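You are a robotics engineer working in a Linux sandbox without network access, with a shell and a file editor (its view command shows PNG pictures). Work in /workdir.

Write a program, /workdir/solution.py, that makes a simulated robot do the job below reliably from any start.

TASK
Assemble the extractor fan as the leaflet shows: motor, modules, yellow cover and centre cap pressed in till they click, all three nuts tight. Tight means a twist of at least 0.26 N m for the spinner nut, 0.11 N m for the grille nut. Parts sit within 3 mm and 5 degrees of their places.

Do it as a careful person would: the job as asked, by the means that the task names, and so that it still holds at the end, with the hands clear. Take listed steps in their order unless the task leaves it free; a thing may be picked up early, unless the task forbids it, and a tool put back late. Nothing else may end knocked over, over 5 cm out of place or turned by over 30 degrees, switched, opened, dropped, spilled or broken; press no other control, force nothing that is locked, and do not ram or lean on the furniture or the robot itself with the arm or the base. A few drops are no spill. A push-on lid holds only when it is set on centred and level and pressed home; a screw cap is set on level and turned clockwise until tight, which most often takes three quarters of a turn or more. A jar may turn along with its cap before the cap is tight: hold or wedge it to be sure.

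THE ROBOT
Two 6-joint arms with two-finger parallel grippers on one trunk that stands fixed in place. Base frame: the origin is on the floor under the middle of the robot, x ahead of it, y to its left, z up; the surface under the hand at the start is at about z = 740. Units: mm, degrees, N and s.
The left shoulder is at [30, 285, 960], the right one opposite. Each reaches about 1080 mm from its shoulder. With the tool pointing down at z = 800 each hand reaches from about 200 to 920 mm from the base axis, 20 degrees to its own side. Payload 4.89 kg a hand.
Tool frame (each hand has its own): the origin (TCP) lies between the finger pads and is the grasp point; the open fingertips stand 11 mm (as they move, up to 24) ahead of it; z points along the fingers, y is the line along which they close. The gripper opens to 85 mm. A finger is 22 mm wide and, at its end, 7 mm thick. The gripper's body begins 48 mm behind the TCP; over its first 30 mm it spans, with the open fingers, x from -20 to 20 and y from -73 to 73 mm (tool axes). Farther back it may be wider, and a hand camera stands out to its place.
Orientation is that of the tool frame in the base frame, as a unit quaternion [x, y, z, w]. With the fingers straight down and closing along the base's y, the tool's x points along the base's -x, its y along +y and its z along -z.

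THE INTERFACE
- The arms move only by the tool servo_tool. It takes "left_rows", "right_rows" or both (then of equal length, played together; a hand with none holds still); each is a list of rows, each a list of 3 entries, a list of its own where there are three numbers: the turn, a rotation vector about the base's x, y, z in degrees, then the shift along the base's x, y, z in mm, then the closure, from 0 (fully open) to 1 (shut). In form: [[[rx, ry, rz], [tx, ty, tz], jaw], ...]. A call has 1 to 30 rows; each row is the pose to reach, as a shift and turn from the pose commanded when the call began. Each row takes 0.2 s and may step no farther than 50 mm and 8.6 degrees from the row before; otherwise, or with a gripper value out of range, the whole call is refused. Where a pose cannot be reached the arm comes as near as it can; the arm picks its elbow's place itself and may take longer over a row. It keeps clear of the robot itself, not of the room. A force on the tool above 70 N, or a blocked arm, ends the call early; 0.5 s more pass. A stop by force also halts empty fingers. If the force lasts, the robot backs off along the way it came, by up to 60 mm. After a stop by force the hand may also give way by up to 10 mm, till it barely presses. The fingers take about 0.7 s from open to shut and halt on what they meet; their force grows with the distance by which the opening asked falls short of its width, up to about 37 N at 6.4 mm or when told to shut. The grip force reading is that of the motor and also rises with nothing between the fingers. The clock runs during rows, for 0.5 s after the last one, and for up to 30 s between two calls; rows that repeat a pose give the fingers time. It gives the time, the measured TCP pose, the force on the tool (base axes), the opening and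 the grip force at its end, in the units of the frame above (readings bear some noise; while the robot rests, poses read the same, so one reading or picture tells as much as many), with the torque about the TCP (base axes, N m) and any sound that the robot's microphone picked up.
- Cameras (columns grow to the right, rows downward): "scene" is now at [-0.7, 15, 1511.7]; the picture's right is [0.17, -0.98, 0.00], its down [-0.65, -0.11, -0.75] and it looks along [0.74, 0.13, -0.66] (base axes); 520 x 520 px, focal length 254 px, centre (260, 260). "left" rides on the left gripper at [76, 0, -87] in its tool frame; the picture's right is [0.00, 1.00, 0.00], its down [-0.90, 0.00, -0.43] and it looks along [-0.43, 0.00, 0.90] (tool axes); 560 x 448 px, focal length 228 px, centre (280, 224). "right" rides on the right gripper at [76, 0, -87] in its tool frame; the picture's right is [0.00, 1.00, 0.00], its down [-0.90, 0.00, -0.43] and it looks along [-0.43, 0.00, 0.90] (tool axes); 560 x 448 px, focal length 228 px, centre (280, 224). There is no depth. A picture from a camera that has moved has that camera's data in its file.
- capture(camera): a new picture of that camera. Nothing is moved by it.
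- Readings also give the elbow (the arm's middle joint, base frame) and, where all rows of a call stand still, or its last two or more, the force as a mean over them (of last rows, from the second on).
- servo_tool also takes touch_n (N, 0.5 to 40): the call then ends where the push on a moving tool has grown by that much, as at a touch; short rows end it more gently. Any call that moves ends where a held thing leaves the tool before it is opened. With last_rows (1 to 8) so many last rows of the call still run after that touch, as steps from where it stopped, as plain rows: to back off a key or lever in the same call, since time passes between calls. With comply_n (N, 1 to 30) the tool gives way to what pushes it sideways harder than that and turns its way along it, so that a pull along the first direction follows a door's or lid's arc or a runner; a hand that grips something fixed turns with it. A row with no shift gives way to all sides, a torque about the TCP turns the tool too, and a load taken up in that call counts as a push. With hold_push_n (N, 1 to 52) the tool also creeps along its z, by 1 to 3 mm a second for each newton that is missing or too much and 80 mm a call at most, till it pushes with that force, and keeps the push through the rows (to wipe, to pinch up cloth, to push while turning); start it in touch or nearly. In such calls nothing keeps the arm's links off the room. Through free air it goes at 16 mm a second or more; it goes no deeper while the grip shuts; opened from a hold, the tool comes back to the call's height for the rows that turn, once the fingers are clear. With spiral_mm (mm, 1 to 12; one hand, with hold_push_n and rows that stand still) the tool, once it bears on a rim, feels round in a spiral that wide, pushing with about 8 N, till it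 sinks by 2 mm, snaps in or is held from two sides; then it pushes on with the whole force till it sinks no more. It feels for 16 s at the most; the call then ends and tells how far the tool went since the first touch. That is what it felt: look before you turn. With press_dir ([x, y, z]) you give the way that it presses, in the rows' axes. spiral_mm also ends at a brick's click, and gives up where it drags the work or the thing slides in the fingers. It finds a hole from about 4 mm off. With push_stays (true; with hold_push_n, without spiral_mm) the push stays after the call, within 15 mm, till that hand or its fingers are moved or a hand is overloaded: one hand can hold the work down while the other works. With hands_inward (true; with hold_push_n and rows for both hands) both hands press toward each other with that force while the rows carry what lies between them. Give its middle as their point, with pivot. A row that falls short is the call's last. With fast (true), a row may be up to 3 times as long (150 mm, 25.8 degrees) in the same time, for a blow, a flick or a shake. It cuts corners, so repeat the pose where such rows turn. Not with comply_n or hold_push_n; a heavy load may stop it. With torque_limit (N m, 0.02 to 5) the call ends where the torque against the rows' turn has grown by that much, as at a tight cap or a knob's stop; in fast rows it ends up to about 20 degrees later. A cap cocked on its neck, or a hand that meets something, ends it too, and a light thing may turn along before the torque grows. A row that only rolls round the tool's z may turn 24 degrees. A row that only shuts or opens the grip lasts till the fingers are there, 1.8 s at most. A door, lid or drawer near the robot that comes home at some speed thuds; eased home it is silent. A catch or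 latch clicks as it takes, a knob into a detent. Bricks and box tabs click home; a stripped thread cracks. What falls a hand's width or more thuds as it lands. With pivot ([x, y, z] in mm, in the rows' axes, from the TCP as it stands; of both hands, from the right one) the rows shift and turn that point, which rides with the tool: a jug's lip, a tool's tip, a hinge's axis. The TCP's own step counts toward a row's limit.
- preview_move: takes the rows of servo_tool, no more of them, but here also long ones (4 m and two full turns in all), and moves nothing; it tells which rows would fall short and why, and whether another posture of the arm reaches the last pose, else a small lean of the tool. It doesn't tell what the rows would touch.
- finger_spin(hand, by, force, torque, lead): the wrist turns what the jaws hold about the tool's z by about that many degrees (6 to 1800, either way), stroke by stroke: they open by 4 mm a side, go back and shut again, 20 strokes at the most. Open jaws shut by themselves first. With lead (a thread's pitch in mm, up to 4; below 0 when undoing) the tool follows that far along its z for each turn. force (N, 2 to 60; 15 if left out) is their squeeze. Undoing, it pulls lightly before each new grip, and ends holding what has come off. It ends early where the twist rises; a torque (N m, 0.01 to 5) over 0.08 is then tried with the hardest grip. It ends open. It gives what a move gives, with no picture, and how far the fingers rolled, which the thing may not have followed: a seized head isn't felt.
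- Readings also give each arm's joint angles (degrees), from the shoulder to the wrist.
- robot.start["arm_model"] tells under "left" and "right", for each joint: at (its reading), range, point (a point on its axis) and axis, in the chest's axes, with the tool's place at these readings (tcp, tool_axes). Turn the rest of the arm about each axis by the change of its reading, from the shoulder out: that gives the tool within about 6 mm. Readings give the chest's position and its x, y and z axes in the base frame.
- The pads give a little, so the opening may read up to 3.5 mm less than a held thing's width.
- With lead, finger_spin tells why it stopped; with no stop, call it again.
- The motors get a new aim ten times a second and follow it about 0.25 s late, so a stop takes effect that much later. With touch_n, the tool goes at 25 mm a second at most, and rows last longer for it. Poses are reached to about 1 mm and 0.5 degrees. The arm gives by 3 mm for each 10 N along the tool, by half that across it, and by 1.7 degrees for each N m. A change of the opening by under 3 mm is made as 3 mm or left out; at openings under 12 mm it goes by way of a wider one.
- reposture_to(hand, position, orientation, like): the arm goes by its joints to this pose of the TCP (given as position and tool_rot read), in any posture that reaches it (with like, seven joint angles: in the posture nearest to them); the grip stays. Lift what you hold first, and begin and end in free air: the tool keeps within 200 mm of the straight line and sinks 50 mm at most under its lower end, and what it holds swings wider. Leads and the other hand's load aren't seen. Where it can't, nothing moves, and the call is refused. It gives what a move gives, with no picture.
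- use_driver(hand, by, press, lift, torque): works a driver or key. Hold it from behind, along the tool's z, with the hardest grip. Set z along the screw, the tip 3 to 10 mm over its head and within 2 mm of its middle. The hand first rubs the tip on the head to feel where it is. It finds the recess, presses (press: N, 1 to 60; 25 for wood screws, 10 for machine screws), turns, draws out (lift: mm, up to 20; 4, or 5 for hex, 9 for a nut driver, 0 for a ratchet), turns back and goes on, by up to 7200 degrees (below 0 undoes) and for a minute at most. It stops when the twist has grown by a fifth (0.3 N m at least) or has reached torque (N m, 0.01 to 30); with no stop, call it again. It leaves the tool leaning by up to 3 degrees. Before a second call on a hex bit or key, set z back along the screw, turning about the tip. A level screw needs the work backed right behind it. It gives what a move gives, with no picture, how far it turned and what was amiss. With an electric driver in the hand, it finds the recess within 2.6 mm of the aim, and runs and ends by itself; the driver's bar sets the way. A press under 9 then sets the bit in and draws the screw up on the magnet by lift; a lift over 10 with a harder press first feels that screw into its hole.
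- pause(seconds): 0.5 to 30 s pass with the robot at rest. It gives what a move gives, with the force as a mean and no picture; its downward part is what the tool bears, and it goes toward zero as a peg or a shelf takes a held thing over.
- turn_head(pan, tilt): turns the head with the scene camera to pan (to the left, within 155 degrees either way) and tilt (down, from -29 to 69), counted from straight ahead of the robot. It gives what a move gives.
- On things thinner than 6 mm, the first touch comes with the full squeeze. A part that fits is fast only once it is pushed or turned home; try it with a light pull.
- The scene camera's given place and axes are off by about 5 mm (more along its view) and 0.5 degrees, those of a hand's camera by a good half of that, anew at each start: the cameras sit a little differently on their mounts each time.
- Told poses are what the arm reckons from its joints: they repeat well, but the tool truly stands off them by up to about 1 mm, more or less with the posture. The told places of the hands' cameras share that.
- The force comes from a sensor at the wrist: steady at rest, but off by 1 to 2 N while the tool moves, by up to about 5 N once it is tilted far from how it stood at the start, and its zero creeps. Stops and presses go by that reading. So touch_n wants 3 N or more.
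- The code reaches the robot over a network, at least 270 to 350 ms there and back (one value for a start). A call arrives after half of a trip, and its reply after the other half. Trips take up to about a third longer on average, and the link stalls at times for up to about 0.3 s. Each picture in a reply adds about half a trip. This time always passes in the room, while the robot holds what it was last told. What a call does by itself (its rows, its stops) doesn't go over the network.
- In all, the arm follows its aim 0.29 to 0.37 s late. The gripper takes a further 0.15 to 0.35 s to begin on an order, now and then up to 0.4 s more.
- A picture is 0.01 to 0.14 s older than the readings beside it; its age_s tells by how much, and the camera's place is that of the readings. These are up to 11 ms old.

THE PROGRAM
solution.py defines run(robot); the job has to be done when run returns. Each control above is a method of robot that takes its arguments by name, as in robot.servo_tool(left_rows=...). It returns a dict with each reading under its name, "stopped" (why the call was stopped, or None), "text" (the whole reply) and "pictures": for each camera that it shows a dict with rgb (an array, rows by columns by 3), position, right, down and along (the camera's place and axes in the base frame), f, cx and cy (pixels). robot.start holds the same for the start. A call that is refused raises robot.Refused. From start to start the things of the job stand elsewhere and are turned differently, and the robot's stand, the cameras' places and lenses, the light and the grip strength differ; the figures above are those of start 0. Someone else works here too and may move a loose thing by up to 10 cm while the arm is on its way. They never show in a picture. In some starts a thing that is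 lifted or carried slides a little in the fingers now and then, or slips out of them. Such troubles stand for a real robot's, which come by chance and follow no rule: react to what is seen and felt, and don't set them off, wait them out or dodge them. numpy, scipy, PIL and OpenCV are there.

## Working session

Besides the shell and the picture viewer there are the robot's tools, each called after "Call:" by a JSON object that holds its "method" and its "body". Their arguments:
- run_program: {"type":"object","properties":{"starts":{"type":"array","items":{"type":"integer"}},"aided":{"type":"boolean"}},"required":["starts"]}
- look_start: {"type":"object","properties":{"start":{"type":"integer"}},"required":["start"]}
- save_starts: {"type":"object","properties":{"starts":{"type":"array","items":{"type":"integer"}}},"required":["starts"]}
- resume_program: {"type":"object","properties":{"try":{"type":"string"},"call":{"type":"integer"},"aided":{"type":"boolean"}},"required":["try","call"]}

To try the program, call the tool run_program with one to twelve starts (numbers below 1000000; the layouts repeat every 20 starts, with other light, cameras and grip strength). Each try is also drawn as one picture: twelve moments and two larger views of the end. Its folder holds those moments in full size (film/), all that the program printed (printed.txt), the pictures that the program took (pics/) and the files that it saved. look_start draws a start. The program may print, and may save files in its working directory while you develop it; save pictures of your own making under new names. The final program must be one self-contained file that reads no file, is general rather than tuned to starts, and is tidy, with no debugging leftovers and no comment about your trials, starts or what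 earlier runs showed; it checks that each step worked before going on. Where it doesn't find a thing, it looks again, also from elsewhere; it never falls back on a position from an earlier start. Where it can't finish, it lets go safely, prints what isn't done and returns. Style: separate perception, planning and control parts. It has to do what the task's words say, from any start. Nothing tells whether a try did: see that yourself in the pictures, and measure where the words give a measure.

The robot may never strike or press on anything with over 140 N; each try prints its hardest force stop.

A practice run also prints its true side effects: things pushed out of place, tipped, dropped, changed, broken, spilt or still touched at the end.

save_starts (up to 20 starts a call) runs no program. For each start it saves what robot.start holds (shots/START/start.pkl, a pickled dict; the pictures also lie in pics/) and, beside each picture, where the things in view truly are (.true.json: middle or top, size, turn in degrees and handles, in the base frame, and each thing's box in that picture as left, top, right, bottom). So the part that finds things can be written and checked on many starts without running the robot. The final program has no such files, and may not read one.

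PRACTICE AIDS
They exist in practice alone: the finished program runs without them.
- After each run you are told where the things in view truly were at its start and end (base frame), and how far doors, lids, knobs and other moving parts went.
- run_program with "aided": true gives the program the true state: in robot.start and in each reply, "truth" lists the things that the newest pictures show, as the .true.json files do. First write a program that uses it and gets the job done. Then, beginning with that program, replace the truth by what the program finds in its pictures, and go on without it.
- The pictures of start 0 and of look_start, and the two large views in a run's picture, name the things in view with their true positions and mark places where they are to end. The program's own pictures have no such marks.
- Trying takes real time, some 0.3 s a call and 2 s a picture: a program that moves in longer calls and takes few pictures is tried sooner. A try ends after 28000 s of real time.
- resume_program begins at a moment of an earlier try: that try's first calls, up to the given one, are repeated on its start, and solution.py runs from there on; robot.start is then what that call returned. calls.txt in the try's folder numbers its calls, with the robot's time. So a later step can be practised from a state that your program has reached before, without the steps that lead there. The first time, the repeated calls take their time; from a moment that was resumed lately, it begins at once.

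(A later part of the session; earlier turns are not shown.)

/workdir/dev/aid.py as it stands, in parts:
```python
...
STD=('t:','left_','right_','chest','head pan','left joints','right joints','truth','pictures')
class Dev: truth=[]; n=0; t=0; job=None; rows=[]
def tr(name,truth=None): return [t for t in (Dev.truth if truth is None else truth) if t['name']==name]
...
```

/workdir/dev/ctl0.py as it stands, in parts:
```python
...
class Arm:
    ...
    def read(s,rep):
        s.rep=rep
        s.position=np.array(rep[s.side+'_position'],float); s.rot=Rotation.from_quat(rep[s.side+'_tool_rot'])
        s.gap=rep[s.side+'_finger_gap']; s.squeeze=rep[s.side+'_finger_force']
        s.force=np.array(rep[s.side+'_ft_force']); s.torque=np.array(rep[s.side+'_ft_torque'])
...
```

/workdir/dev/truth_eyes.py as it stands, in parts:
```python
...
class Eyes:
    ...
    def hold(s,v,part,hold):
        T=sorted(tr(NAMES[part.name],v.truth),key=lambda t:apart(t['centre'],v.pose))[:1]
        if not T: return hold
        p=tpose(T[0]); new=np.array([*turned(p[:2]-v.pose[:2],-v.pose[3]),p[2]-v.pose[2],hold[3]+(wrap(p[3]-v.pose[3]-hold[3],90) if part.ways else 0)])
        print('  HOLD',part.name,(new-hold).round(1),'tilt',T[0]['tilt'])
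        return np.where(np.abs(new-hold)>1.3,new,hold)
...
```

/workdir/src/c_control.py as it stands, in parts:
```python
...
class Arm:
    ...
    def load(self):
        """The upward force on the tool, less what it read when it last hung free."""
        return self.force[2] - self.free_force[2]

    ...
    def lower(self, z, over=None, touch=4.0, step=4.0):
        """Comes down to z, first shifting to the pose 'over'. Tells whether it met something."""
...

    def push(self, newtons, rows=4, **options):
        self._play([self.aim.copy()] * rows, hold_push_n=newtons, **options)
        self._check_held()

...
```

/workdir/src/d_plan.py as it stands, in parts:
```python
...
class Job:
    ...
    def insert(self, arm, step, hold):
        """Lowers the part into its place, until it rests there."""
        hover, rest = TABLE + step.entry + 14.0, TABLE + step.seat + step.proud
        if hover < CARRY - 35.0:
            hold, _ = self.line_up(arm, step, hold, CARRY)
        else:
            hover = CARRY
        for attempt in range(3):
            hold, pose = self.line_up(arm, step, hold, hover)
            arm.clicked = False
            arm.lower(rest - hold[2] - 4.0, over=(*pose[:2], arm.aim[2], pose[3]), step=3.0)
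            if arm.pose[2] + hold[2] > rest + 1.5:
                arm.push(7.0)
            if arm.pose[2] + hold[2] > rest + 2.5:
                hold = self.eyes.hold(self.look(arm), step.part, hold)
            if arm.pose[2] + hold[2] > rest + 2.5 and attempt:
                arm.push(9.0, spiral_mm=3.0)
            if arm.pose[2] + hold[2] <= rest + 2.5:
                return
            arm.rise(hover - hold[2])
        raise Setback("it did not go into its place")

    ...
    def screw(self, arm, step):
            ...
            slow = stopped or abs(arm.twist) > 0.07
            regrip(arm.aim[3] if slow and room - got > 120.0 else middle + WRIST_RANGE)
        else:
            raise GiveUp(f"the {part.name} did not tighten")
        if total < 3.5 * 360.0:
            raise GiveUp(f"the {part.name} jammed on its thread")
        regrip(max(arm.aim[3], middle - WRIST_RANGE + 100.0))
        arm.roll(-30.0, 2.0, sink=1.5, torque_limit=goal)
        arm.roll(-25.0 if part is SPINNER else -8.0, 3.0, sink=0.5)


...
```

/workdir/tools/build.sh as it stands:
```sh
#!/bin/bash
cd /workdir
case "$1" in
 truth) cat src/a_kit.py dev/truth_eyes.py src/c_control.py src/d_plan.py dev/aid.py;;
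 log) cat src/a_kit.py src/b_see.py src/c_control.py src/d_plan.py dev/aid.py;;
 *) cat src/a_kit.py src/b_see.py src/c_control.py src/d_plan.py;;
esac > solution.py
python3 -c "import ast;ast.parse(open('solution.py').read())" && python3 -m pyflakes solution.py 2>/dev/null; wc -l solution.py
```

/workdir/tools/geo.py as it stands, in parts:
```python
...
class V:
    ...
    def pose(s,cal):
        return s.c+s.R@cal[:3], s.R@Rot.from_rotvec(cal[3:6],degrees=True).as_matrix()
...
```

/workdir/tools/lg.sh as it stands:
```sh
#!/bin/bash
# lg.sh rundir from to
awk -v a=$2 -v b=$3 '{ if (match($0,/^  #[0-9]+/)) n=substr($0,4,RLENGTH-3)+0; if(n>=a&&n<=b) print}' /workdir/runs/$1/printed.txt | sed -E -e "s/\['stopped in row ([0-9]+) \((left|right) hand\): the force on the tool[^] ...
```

```bash
cd /workdir && cat tools/fith.py; ls tools tmp | head -100; ls shots/0 shots/0/pics; cat shots/0/pics/*scene.true.json | head -c 3000
```

```text
import sys; sys.path.insert(0,'/workdir/tools')
from geo import *
from PIL import Image
vs=[V(f'/workdir/runs/003_start5/hous_{k}.pkl') for k in range(8)]
st=np.stack([v.im.mean(2) for v in vs]); mask=(np.sort(st,0)[-2]<75).astype(np.uint8); mask[:235]=0; mask=cv2.dilate(mask,np.ones((9,9)))
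par=dict(cx=0,cy=0,cz=0,rx=0,ry=0,rz=0,fs=0,k=0,X=711,Y=104,A=-90,
 fz=801,fw=220,fh=200, pz=809,pw=180, tx=-56,ty=-65,tz=812,tw=42,th=28, sx=62,sy=-63,sw=28,sh=28,
 dz=830,dr=54,iz=825,ir=47,cuz=774,cur=24,cui=21,bx=-45,by=68,bz=819,bw=46,bh=13,kx=62,ky=62,kz=819,kr=14,ki=11.5,px=74,piz=850,pir=7.5,stz=864,str=3)
def model(p):
    F=dict(frame=rect(0,0,p['fz'],p['fw'],p['fh'],30),plate=rect(0,0,p['pz'],p['pw'],p['pw'],30),
     timer=rect(p['tx'],p['ty'],p['tz'],p['tw'],p['th'],8),sens=rect(p['sx'],p['sy'],p['tz'],p['sw'],p['sh'],8),
     duct=circle(0,0,p['dz'],p['dr'],72),inner=circle(0,0,p['iz'],p['ir'],72),cup=circle(0,0,p['cuz'],p['cur']),cupi=circle(0,0,p['cuz'],p['cui']),
     block=rect(p['bx'],p['by'],p['bz'],p['bw'],p['bh'],8),cap=circle(p['kx'],p['ky'],p['kz'],p['kr'],32),capi=circle(p['kx'],p['ky'],p['kz'],p['ki'],32),
     p1=circle(p['px'],0,p['piz'],p['pir'],16),p2=circle(-p['px'],0,p['piz'],p['pir'],16))
    return F
def stack(p):
    F=model(p); return np.vstack([f[0] for f in F.values()]),np.vstack([f[1] for f in F.values()]),np.concatenate([[k]*len(f[0]) for k,f in F.items()])
def cal(p): return np.array([p[k] for k in 'cx cy cz rx ry rz fs k'.split()],float)
def fit(free,r):
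    P,T,lab=stack(par); pose=(par['X'],par['Y'],par['A']); obs=[]
    for v in vs:
        uv=v.proj(world(P,pose),cal(par)); t=v.proj(world(P+.1*T,pose),cal(par))-uv; t/=np.linalg.norm(t,axis=1,keepdims=True); n=np.c_[-t[:,1],t[:,0]]
        d,ok,b=search(v,uv,n,r); ij=np.clip(uv.round().astype(int),0,[559,447]); ok&=mask[ij[:,1],ij[:,0]]==0
        obs.append((ok,(uv+n*d[:,None])[ok],n[ok]))
    def res(x):
        p=dict(par,**dict(zip(free,x))); W=world(stack(p)[0],(p['X'],p['Y'],p['A']))
        return np.concatenate([((v.proj(W[ok],cal(p))-q)*n).sum(1) for v,(ok,q,n) in zip(vs,obs)])
    s=least_squares(res,[par[k] for k in free],loss='cauchy',f_scale=.3,max_nfev=15); par.update(zip(free,s.x))
    L=np.concatenate([lab[ok] for ok,q,n in obs])
    return {k:round(float(np.median(np.abs(s.fun[L==k]))),2) for k in dict.fromkeys(L)}
base='cx cy cz rx ry rz X Y A fz'.split()
for r in(4,3): fit(base,r)
allp=[k for k in par if k not in('fs','k','stz','str','fw','fh')]
for r in(3,2.5,2,1.5,1.5): e=fit(allp,r)
print(e); print({k:round(float(v),2) for k,v in par.items()})
keep=dict(par)
ims=[draw(vs[k],cal(par),model(par).values(),(par['X'],par['Y'],par['A']),3,(130,80,430,370)) for k in(1,6)]
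Image.fromarray(np.hstack(ims)).save('/workdir/tmp/a.png')
for r in(1.5,1.5): e=fit(allp+['fs','k'],r)
print(e); print({k:round(float(v),2) for k,v in par.items()})
tmp:
a.png
all.png
b.png
c.png
d.png

tools:
build.sh
fith.py
fitp.py
geo.py
lg.sh
mont.py
pr.sh
summ.py
up.py
shots/0:
pics
start.pkl

shots/0/pics:
000_left.json
000_left.png
000_left.true.json
000_right.json
000_right.png
000_right.true.json
000_scene.json
000_scene.png
000_scene.true.json
{"time_s": 0.0, "things": [{"name": "fan housing", "centre": [581.0, 124.0, 802.0], "size": [220.0, 200.0, 124.0], "yaw": -38.0, "tilt": 0, "foot_top_z": [740.0, 864.0], "box": [217, 267, 299, 341]}, {"name": "fan impeller", "centre": [727.0, -121.0, 760.0], "size": [85.0, 87.0, 32.0], "yaw": -87.0, "tilt": 0, "foot_top_z": [744.0, 776.0], "box": [314, 276, 335, 293]}, {"name": "motor capacitor", "centre": [611.0, -257.0, 760.0], "size": [22.0, 22.0, 32.0], "yaw": -87.0, "tilt": 0, "foot_top_z": [744.0, 776.0], "box": [358, 306, 367, 316]}, {"name": "insect screen", "centre": [556.0, 453.0, 753.0], "size": [99.0, 99.0, 19.0], "yaw": -88.0, "tilt": 0, "foot_top_z": [744.0, 763.0], "box": [159, 287, 187, 309]}, {"name": "front grille", "centre": [721.0, 458.0, 778.0], "size": [188.0, 188.0, 68.0], "yaw": -88.0, "tilt": 0, "foot_top_z": [744.0, 812.0], "box": [156, 245, 215, 287]}, {"name": "fan motor", "centre": [747.0, -276.0, 782.0], "size": [40.0, 40.0, 76.0], "yaw": -87.0, "tilt": 0, "foot_top_z": [744.0, 820.0], "box": [357, 273, 370, 290]}, {"name": "spinner nut", "centre": [672.0, -290.0, 750.0], "size": [22.0, 22.0, 13.0], "yaw": -87.0, "tilt": 0, "foot_top_z": [744.0, 757.0], "box": [365, 298, 372, 304]}, {"name": "timer module", "centre": [614.0, -107.0, 756.0], "size": [36.0, 22.0, 24.0], "yaw": -87.0, "tilt": 0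, "foot_top_z": [744.0, 768.0], "box": [315, 300, 326, 309]}, {"name": "humidity sensor", "centre": [601.0, -216.0, 756.0], "size": [22.0, 22.0, 24.0], "yaw": 77.0, "tilt": 0, "foot_top_z": [744.0, 768.0], "box": [347, 307, 355, 317]}, {"name": "terminal cover", "centre": [540.0, -125.0, 752.0], "size": [55.0, 21.0, 17.0], "yaw": -87.0, "tilt": 0, "foot_top_z": [744.0, 761.0], "box": [317, 318, 334, 327]}, {"name": "grille nut", "centre": [544.0, -215.0, 750.0], "size": [23.0, 23.0, 13.0], "yaw": -87.0, "tilt": 0, "foot_top_z": [744.0, 757.0], "box": [348, 322, 356, 330]}, {"name": "grille nut", "centre": [547.0, -290.0, 750.0], "size": [23.0, 23.0, 13.0], "yaw": -87.0, "tilt": 0, "foot_top_z": [744.0, 757.0], "box": [370, 325, 378, 332]}, {"name": "centre cap", "centre": [669.0, -215.0, 750.0], "size": [42.0, 42.0, 12.0], "yaw": -87.0, "tilt": 0, "foot_top_z": [744.0, 756.0], "box": [343, 294, 354, 304]}, {"name": "module tray", "centre": [648.0, -196.0, 745.0], "size": [280.0, 300.0, 11.0], "yaw": -87.0, "tilt": 0, "foot_top_z": [740.0, 751.0], "box": [306, 271, 391, 343]}, {"name": "green parts tray", "centre": [661.0, 456.0, 745.0], "size": [230.0, 340.0, 11.0], "yaw": -88.0, "tilt": 0, "foot_top_z": [740.0, 751.0], "box": [138, 254, 220, 316]}]}
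```

```bash
cd /workdir && cat > tools/vm.py <<'E'
import sys,pickle,numpy as np,cv2
from PIL import Image
# vm.py out cols scale crop(x0,y0,x1,y1 or -) files
out,cols,s,crop=sys.argv[1],int(sys.argv[2]),float(sys.argv[3]),sys.argv[4]
ims=[]
for f in sys.argv[5:]:
    d=pickle.load(open(f,'rb')); im=d['pic']['rgb']
    if crop!='-':
        x0,y0,x1,y1=map(int,crop.split(',')); im=im[y0:y1,x0:x1]
    im=cv2.resize(im,None,fx=s,fy=s,interpolation=cv2.INTER_CUBIC if s>1 else cv2.INTER_AREA)
    cv2.putText(im,f"{f.split('/')[-1][:-4]} {d['side'][0]} f{d['fitted']} {d['held'] or ''} z{d['pose'][2]:.0f}",(3,12),0,.42,(255,0,255),1,cv2.LINE_AA)
    ims.append(im)
while len(ims)%cols: ims.append(np.zeros_like(ims[0]))
Image.fromarray(np.vstack([np.hstack(ims[i:i+cols]) for i in range(0,len(ims),cols)])).save(out)
E
fs=(runs/020_start28/v*.pkl); echo ${#fs[@]}; python3 tools/vm.py tmp/a.png 4 0.75 - ${fs[@]:0:16}; python3 tools/vm.py tmp/b.png 4 0.75 - ${fs[@]:16:16};  python3 tools/vm.py tmp/c.png 4 0.75 - ${fs[@]:32:16}
```

```text
48
```

View /workdir/tmp/a.png

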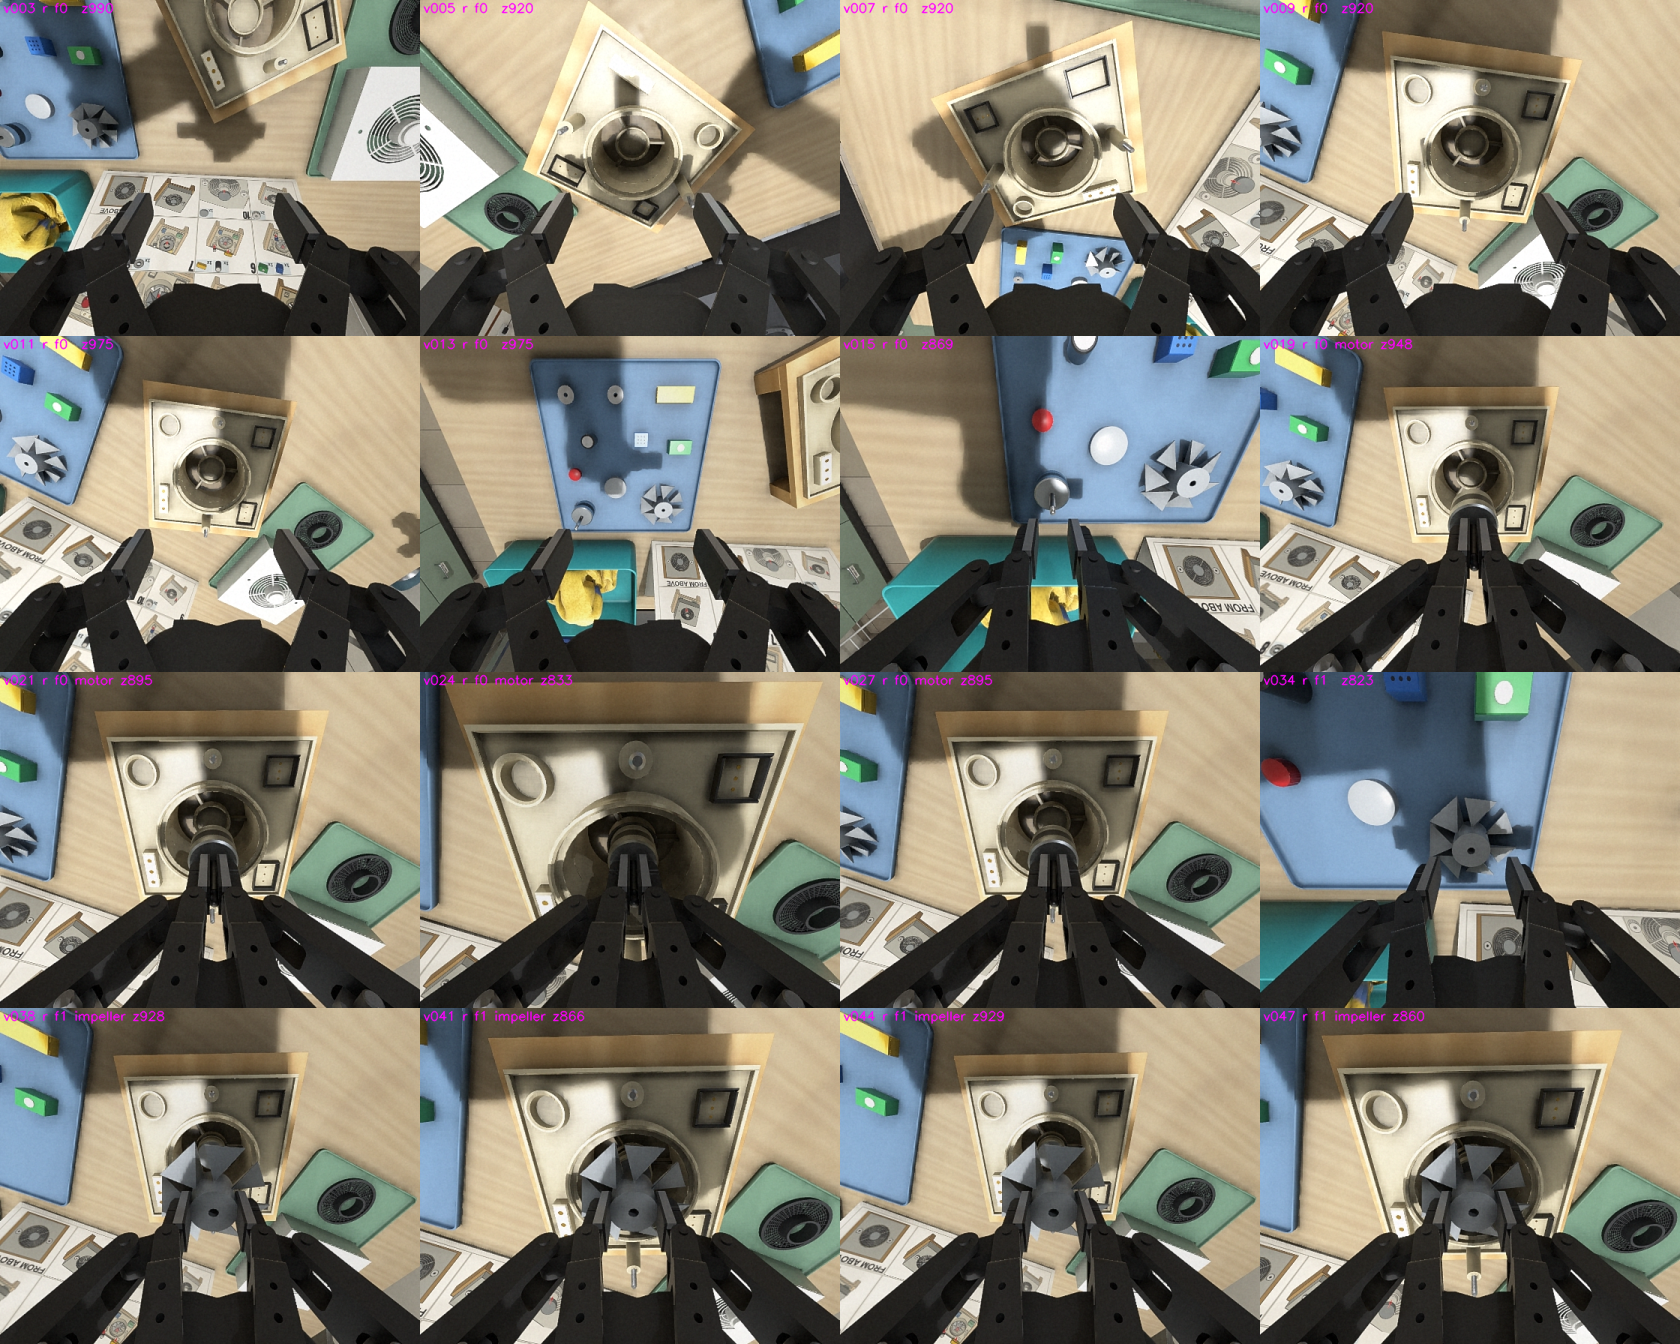

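View /workdir/tmp/b.png

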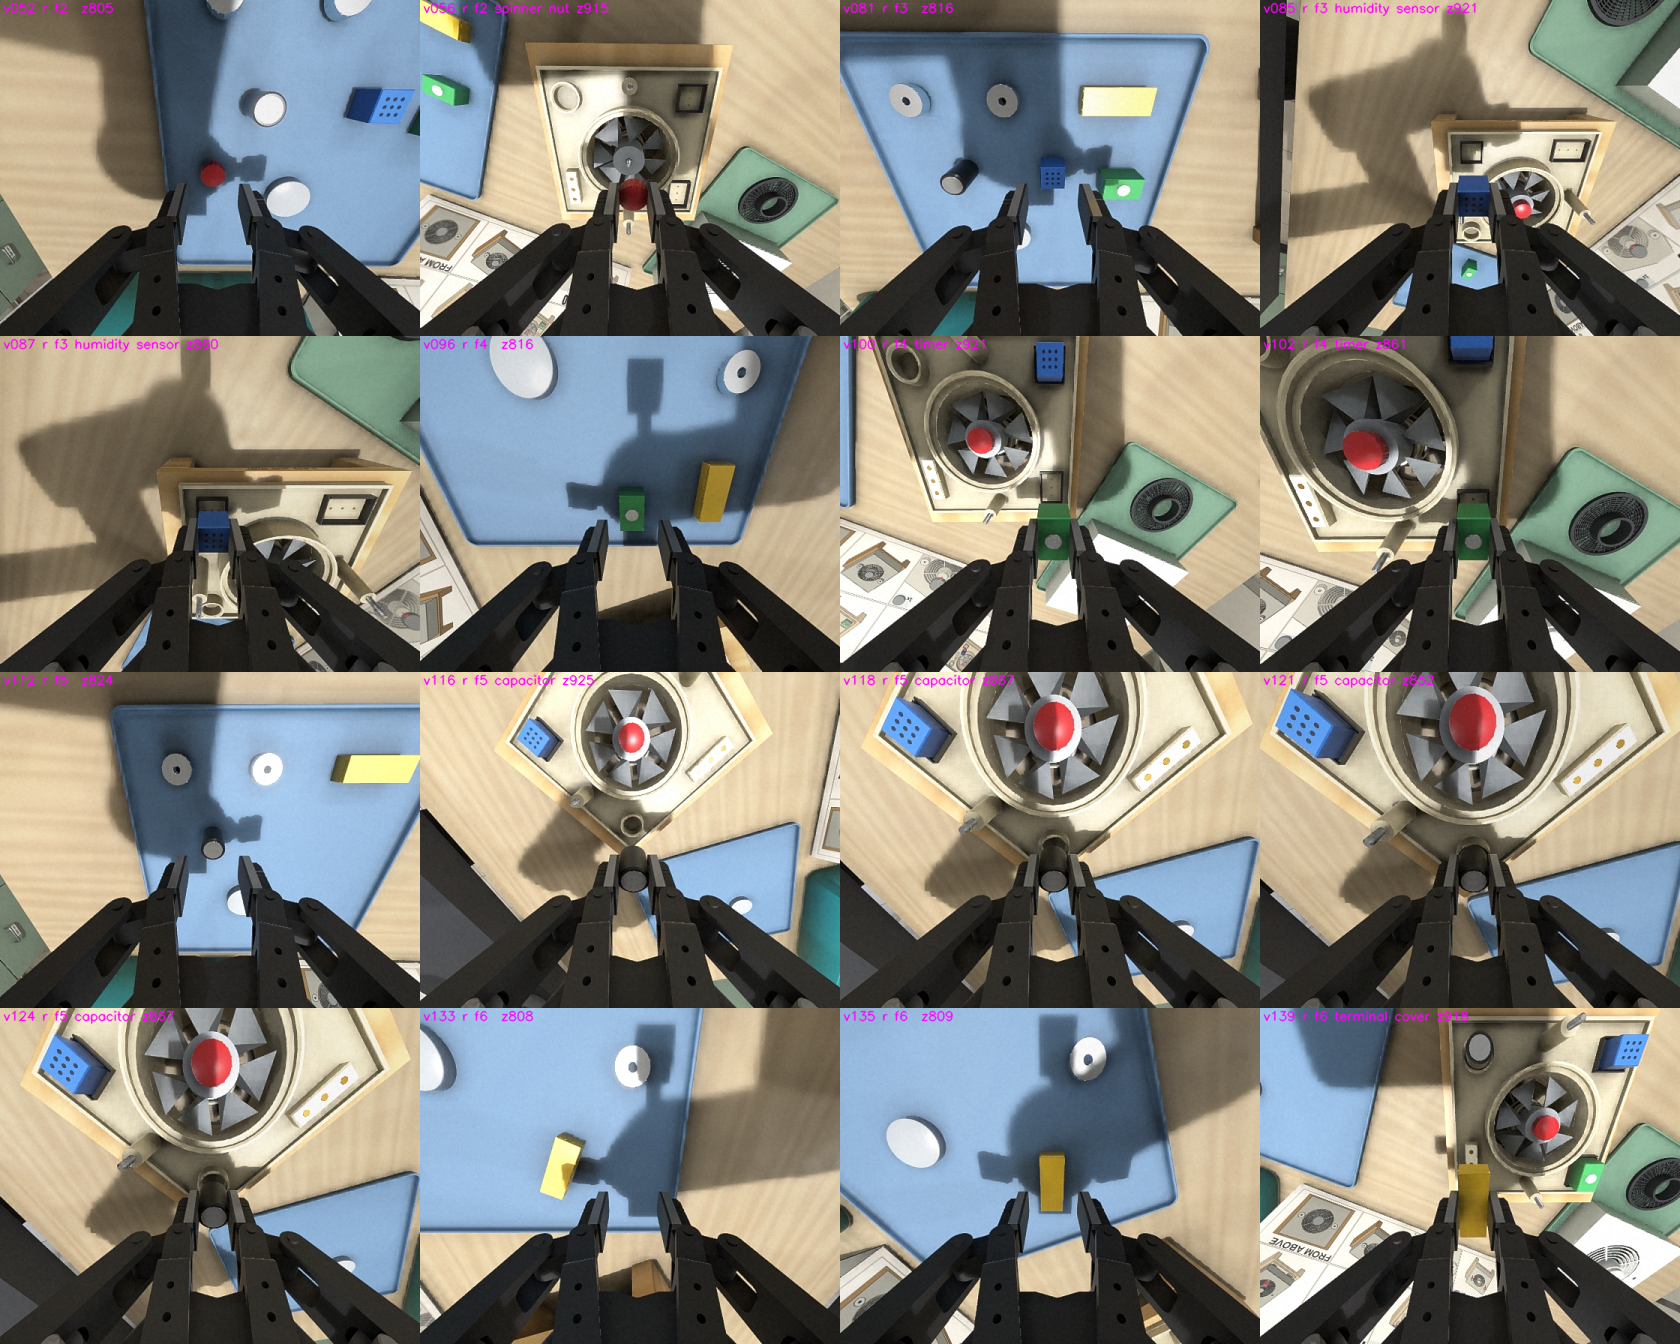

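View /workdir/tmp/c.png

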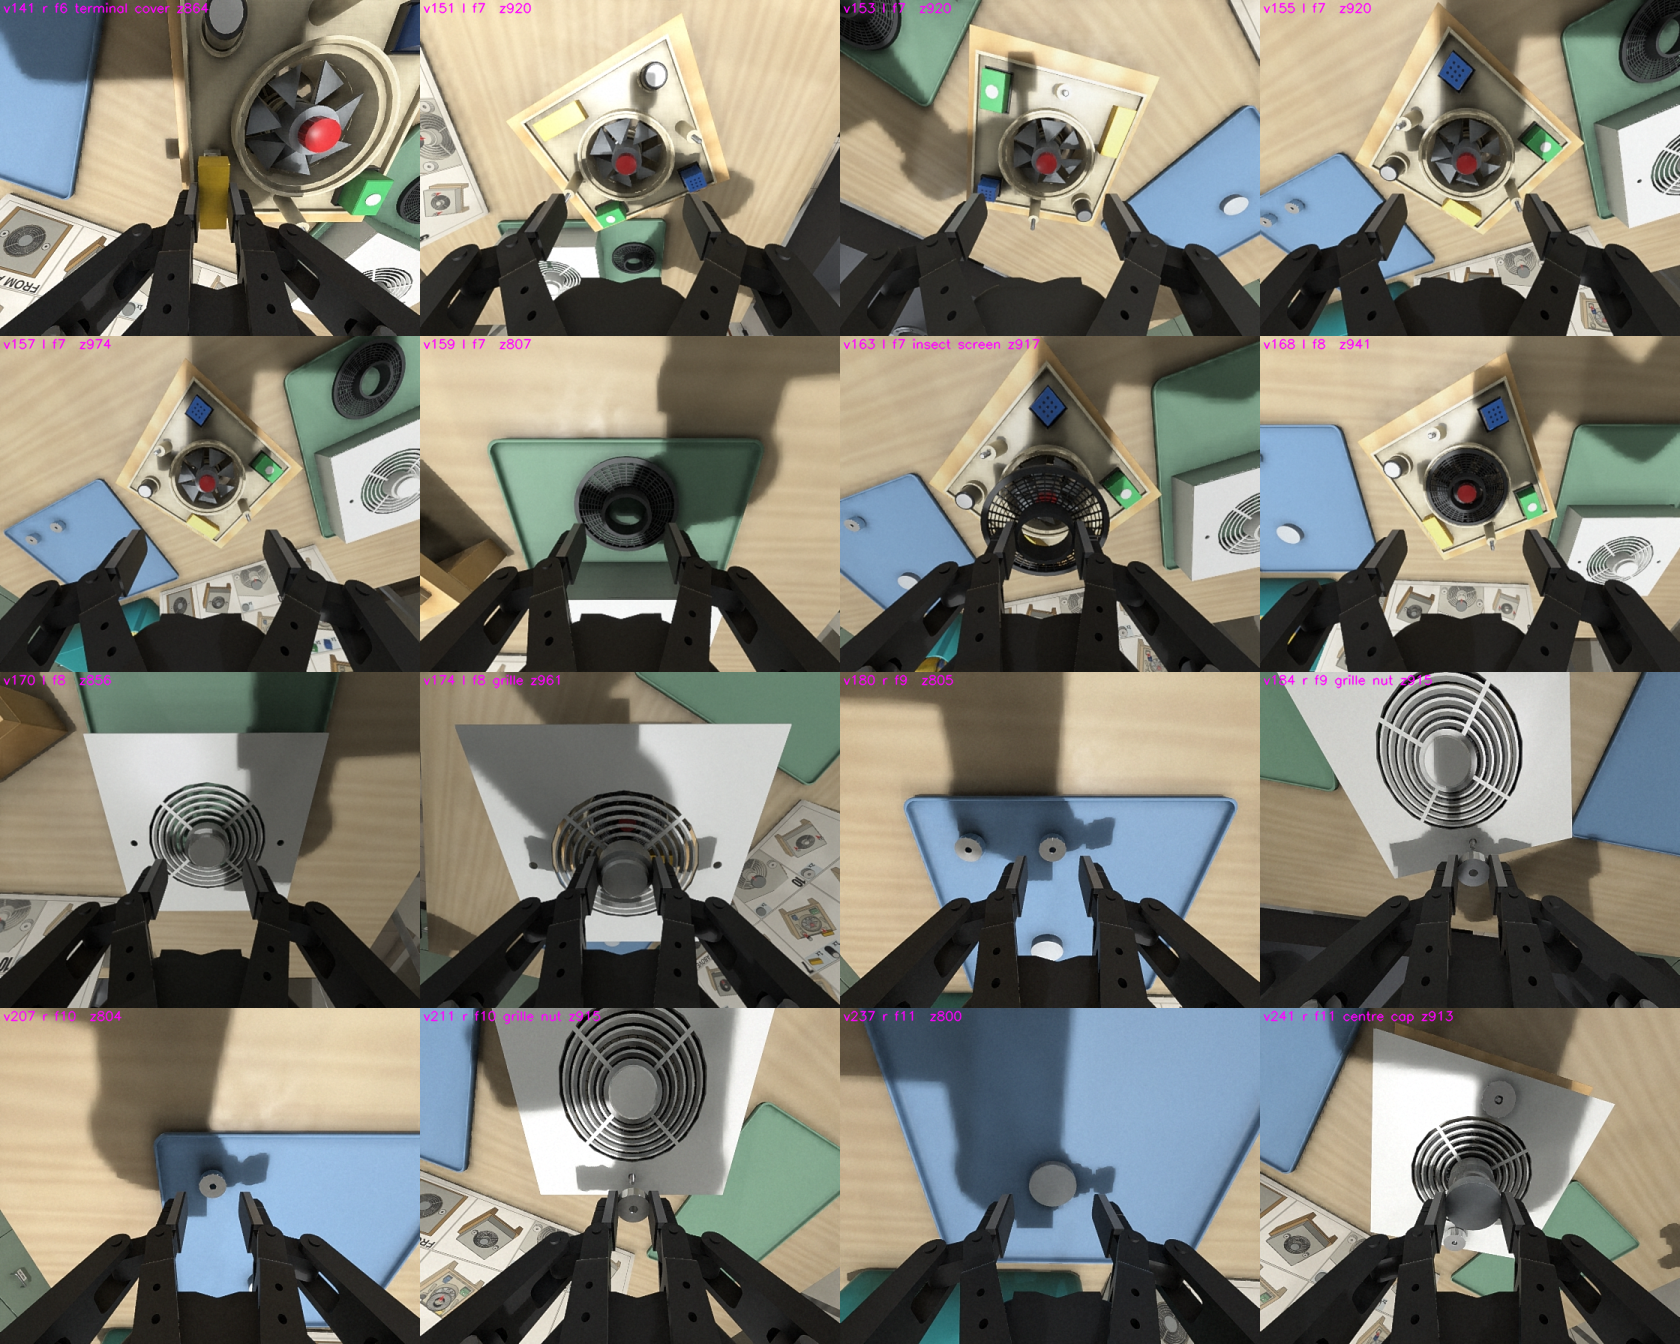

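```bash
cd /workdir && tools/lg.sh 020_start28 17 50 170; tools/lg.sh 020_start28 114 131 170
```

```text
 #17 r n=1 p=[689.8,-375.0,804.7] y=0 F=[-0.5,1.1,0.3] Tz=0.01 g=6.1/31 | otor[690,-375,744,-90,0] sing[518,44,740,-154,0]
 #18 r n=15 p=[517.2,44.1,948.4] y=26 F=[0.1,0.2,-1.4] Tz=0.01 g=6.1/31 | otor[518,44,888,-64,0] sing[518,44,740,-154,0]
 #19 look right motor
 HOLD motor [ 0.5 -0.4 0.3 0. ] tilt 0
 #20 r n=3 p=[517.8,43.9,895.3] y=26 F=[-0.3,-0.1,-1.8] Tz=0.03 g=6.1/31 | otor[518,44,835,-64,0] sing[518,44,740,-154,0]
 #21 look right motor
 HOLD motor [ 0. 0. -0.6 0. ] tilt 0
 #22 r n=25 p=[517.9,44.0,836.1] y=26 F=[-0.3,0.7,-0.3] Tz=0.03 g=6.1/31 {touch_n: 4.0} TOUCH23 | otor[518,44,775,-64,0] sing[518,44,740,-154,0]
 #23 r n=4 p=[517.6,43.9,832.8] y=26 F=[-0.9,1.0,-0.6] Tz=0.01 g=6.1/30 {hold_push_n: 7.0} | otor[518,44,772,-64,0] sing[518,44,740,-154,0]
 #24 look right motor
 HOLD motor [ 0.2 -0.1 -0.1 0. ] tilt 0
 #25 r n=2 p=[517.8,43.9,895.3] y=26 F=[-0.1,0.4,-1.4] Tz=0.01 g=6.1/31 | otor[518,44,835,-64,0] sing[518,44,740,-154,0]
 #26 r n=2 p=[517.9,43.9,895.2] y=26 F=[-0.2,0.5,-1.5] Tz=0.0 g=6.1/30 | otor[518,44,835,-64,0] sing[518,44,740,-154,0]
 #27 look right motor
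 HOLD motor [-0.1 0. 0.5 0. ] tilt 0
 #28 r n=25 p=[517.5,44.0,835.8] y=26 F=[0.3,0.2,-1.2] Tz=0.03 g=6.1/31 {touch_n: 4.0} TOUCH24 | otor[518,44,775,-64,0] sing[518,44,740,-154,0]
 #29 r n=4 p=[517.8,43.9,828.0] y=26 F=[-1.0,0.3,1.1] Tz=0.03 g=6.1/31 {hold_push_n: 7.0} | otor[518,44,767,-64,0] sing[518,44,740,-154,0]
 #30 r n=6 p=[517.9,43.8,823.9] y=26 F=[-8.7,-6.7,40.5] Tz=0.02 g=6.1/30 {hold_push_n: 42.0} [heard: snap] | otor[518,44,766,-64,0] sing[518,44,740,-154,0]
 #31 r n=3 p=[517.8,43.8,824.0] y=26 F=[-0.5,0.4,0.6] Tz=0.03 g=16.0/0 | otor[518,44,766,-64,0] sing[518,44,740,-154,0]
 #32 r n=3 p=[517.6,43.7,920.7] y=26 F=[-0.5,0.1,-0.5] Tz=0.02 g=16.0/0 | otor[518,44,766,-64,0] sing[518,44,740,-154,0]
STEP impeller call 32
 #33 r n=11 p=[677.0,-218.4,822.8] y=0 F=[0.6,0.5,0.1] Tz=0.03 g=48.8/0 | ller[677,-218,744,-90,0] sing[518,44,740,-154,0]
 #34 look right impeller
 #35 r n=9 p=[677.2,-218.0,785.4] y=-0 F=[-1.0,0.5,0.8] Tz=0.03 g=48.8/0 {touch_n: 5.0} | ller[677,-218,744,-90,0] sing[518,44,740,-154,0]
 #36 r n=1 p=[677.4,-218.1,785.2] y=-0 F=[-0.8,0.7,0.7] Tz=0.03 g=32.9/32 | ller[677,-217,744,-90,0] sing[518,44,740,-154,0]
 #37 r n=11 p=[518.5,43.8,928.3] y=26 F=[-0.1,-0.8,-0.6] Tz=0.02 g=32.9/32 | ller[518,45,887,-64,0] sing[518,44,740,-154,0]
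 #38 look right impeller
 HOLD impeller [ 0.5 1.3 -0.1 0. ] tilt 0
 #39 r n=30 p=[518.4,44.3,871.5] y=25 F=[-1.0,-0.3,0.5] Tz=0.02 g=32.9/32 {touch_n: 4.0} TOUCH23 | ller[518,45,830,-64,0] sing[518,44,740,-154,0]
 #40 r n=4 p=[518.2,44.4,866.1] y=25 F=[-0.9,0.3,0.6] Tz=0.03 g=32.9/32 {hold_push_n: 7.0} | ller[518,45,825,-64,0] sing[518,44,740,-154,0]
 #41 look right impeller
 HOLD impeller [0.5 0.6 0.1 0. ] tilt 0
 #42 r n=2 p=[518.4,44.3,929.5] y=25 F=[0.1,0.5,-0.9] Tz=0.02 g=32.9/32 | ller[518,45,888,-64,0] sing[518,44,740,-154,0]
 #43 r n=2 p=[518.3,44.3,929.4] y=25 F=[0.0,0.9,-1.0] Tz=0.02 g=32.9/31 | ller[518,45,888,-64,0] sing[518,44,740,-154,0]
 #44 look right impeller
 HOLD impeller [ 0.4 0.8 -0.2 0. ] tilt 0
 #45 r n=30 p=[518.2,44.1,871.0] y=25 F=[-0.3,0.1,-0.3] Tz=0.01 g=32.9/32 {touch_n: 4.0} TOUCH23 | ller[518,45,829,-64,0] sing[518,44,740,-154,0]
 #46 r n=4 p=[518.3,43.9,860.1] y=25 F=[-0.2,0.3,-0.2] Tz=0.03 g=32.9/32 {hold_push_n: 7.0} | ller[518,45,819,-64,0] sing[518,44,740,-154,0]
 #47 look right impeller
 HOLD impeller [0.6 1.1 0.1 0. ] tilt 0
 #48 r n=4 p=[520.0,41.3,841.3] y=25 F=[1.7,2.7,6.4] Tz=0.06 g=32.9/32 {hold_push_n: 9.0,spiral_mm: 3.0} [the right tool went since the first touch: [1.6,-2.8,0.0]] | lle
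 #49 r n=3 p=[518.3,40.0,841.3] y=26 F=[0.3,0.7,-0.8] Tz=0.01 g=42.8/0 | ller[518,42,800,-64,0] sing[519,41,740,-154,0]
 #50 r n=2 p=[518.3,39.7,920.6] y=26 F=[0.0,-0.7,0.1] Tz=0.0 g=43.1/0 | ller[518,42,800,-64,0] sing[519,41,740,-154,0]
STEP spinner nut call 50
 #114 r n=1 p=[554.9,-349.9,781.2] y=-0 F=[-0.7,0.5,0.2] Tz=0.04 g=22.0/32 | itor[555,-350,744,-90,0] sing[519,42,740,-154,0]
 #115 r n=18 p=[491.5,-42.3,924.6] y=-109 F=[-0.4,0.6,-0.2] Tz=0.03 g=22.0/32 | itor[491,-43,887,161,0] sing[519,42,740,-154,0]
 #116 look right capacitor
 HOLD capacitor [ 0.7 -0.2 -0.4 0. ] tilt 0
 #117 r n=3 p=[491.0,-42.3,867.0] y=-109 F=[-0.2,0.6,-0.1] Tz=0.04 g=22.0/31 | itor[491,-43,830,161,0] sing[519,42,740,-154,0]
 #118 look right capacitor
 HOLD capacitor [0.6 0.2 0.2 0. ] tilt 0
 #119 r n=11 p=[491.7,-42.0,852.3] y=-109 F=[0.6,-0.5,-0.8] Tz=0.03 g=22.0/31 {touch_n: 4.0} TOUCH9 | itor[492,-43,815,161,0] sing[519,42,740,-154,0]
 #120 r n=4 p=[491.6,-41.9,852.5] y=-109 F=[1.3,-0.9,5.7] Tz=0.03 g=22.0/32 {hold_push_n: 7.0} | itor[492,-43,815,161,0] sing[519,42,740,-154,0]
 #121 look right capacitor
 HOLD capacitor [ 0.8 0.7 -0.3 0. ] tilt 0
 #122 r n=1 p=[490.8,-41.8,866.6] y=-109 F=[-0.4,-0.1,-0.2] Tz=0.01 g=22.0/32 | itor[491,-42,830,161,0] sing[519,42,740,-154,0]
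 #123 r n=2 p=[490.9,-41.8,866.8] y=-110 F=[-0.4,0.0,-0.5] Tz=0.02 g=22.0/32 | itor[491,-42,830,161,0] sing[519,42,740,-154,0]
 #124 look right capacitor
 HOLD capacitor [0.1 0.2 0.4 0. ] tilt 0
 #125 r n=11 p=[491.1,-42.0,843.1] y=-110 F=[0.6,0.1,1.6] Tz=0.03 g=22.0/32 {touch_n: 4.0} TOUCH11 | itor[491,-43,806,161,0] sing[519,42,740,-154,0]
 #126 r n=3 p=[491.1,-42.1,844.2] y=-110 F=[-0.4,-0.2,-0.1] Tz=0.04 g=31.5/0 | itor[491,-43,806,161,0] sing[519,42,740,-154,0]
 #127 r n=1 p=[491.0,-42.1,873.3] y=-110 F=[-0.1,0.1,-0.8] Tz=0.02 g=31.5/0 | itor[491,-43,806,161,0] sing[519,42,740,-154,0]
 #128 r n=1 p=[491.0,-42.1,873.5] y=-110 F=[0.0,0.2,-0.9] Tz=0.03 g=0.0/26 | itor[491,-43,806,161,0] sing[519,42,740,-154,0]
 #129 r n=7 p=[491.0,-41.8,861.4] y=-110 F=[-0.3,0.5,0.4] Tz=0.04 g=0.0/26 {touch_n: 3.0} TOUCH7 | itor[491,-43,806,161,0] sing[519,42,740,-154,0]
 #130 r n=6 p=[491.1,-41.7,861.3] y=-110 F=[-6.0,-3.6,26.2] Tz=0.02 g=0.0/22 {hold_push_n: 25.0} | itor[491,-43,806,161,0] sing[519,42,740,-154,0]
 #131 r n=2 p=[491.4,-41.8,921.7] y=-110 F=[-0.4,1.1,0.4] Tz=0.01 g=0.0/26 | itor[491,-43,806,161,0] sing[519,42,740,-154,0]
STEP terminal cover call 131
```

```bash
cd /workdir && python3 - <<'E'
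import re
p='src/c_control.py'; s=open(p).read()
s=s.replace('''    def push(self, newtons''','''    def sink(self, z):
        """Goes on down to z for as long as each touch gives way."""
        for _ in range(6):
            before = self.pose[2]
            if not self.lower(z, touch=6.0, step=3.0) or self.pose[2] > before - 2.0:
                return

    def push(self, newtons''')
open(p,'w').write(s)
p='src/d_plan.py'; s=open(p).read()
s=s.replace('''            if arm.pose[2] + hold[2] > rest + 1.5:
                arm.push(7.0)
''','''            if arm.pose[2] + hold[2] > rest + 1.5:
                arm.sink(rest - hold[2] - 4.0)
            if arm.pose[2] + hold[2] > rest + 1.5:
                arm.push(7.0)
''').replace("if arm.pose[2] + hold[2] > rest + 2.5 and attempt:","if arm.pose[2] + hold[2] > rest + 2.5 and attempt == 2:").replace("else -8.0, 3.0","else -6.0, 3.0")
open(p,'w').write(s)
p='dev/aid.py'; s=open(p).read()
s=s.replace("class Dev:","""_print=print
LOG=open('log.txt','w',buffering=1)
def print(*a):
    _print(*a,file=LOG)
    if a and not str(a[0]).startswith(('  ','STEP')): _print(*a)
class Dev:""")
open(p,'w').write(s)
E
sed -i 's#/printed.txt#/log.txt#' tools/lg.sh; for d in runs/020_*; do cp $d/printed.txt $d/log.txt; done; tools/build.sh truth; df -h . | tail -1
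```

```text
802 solution.py
/dev/vda        252G  1.9G   80G   3% /
```

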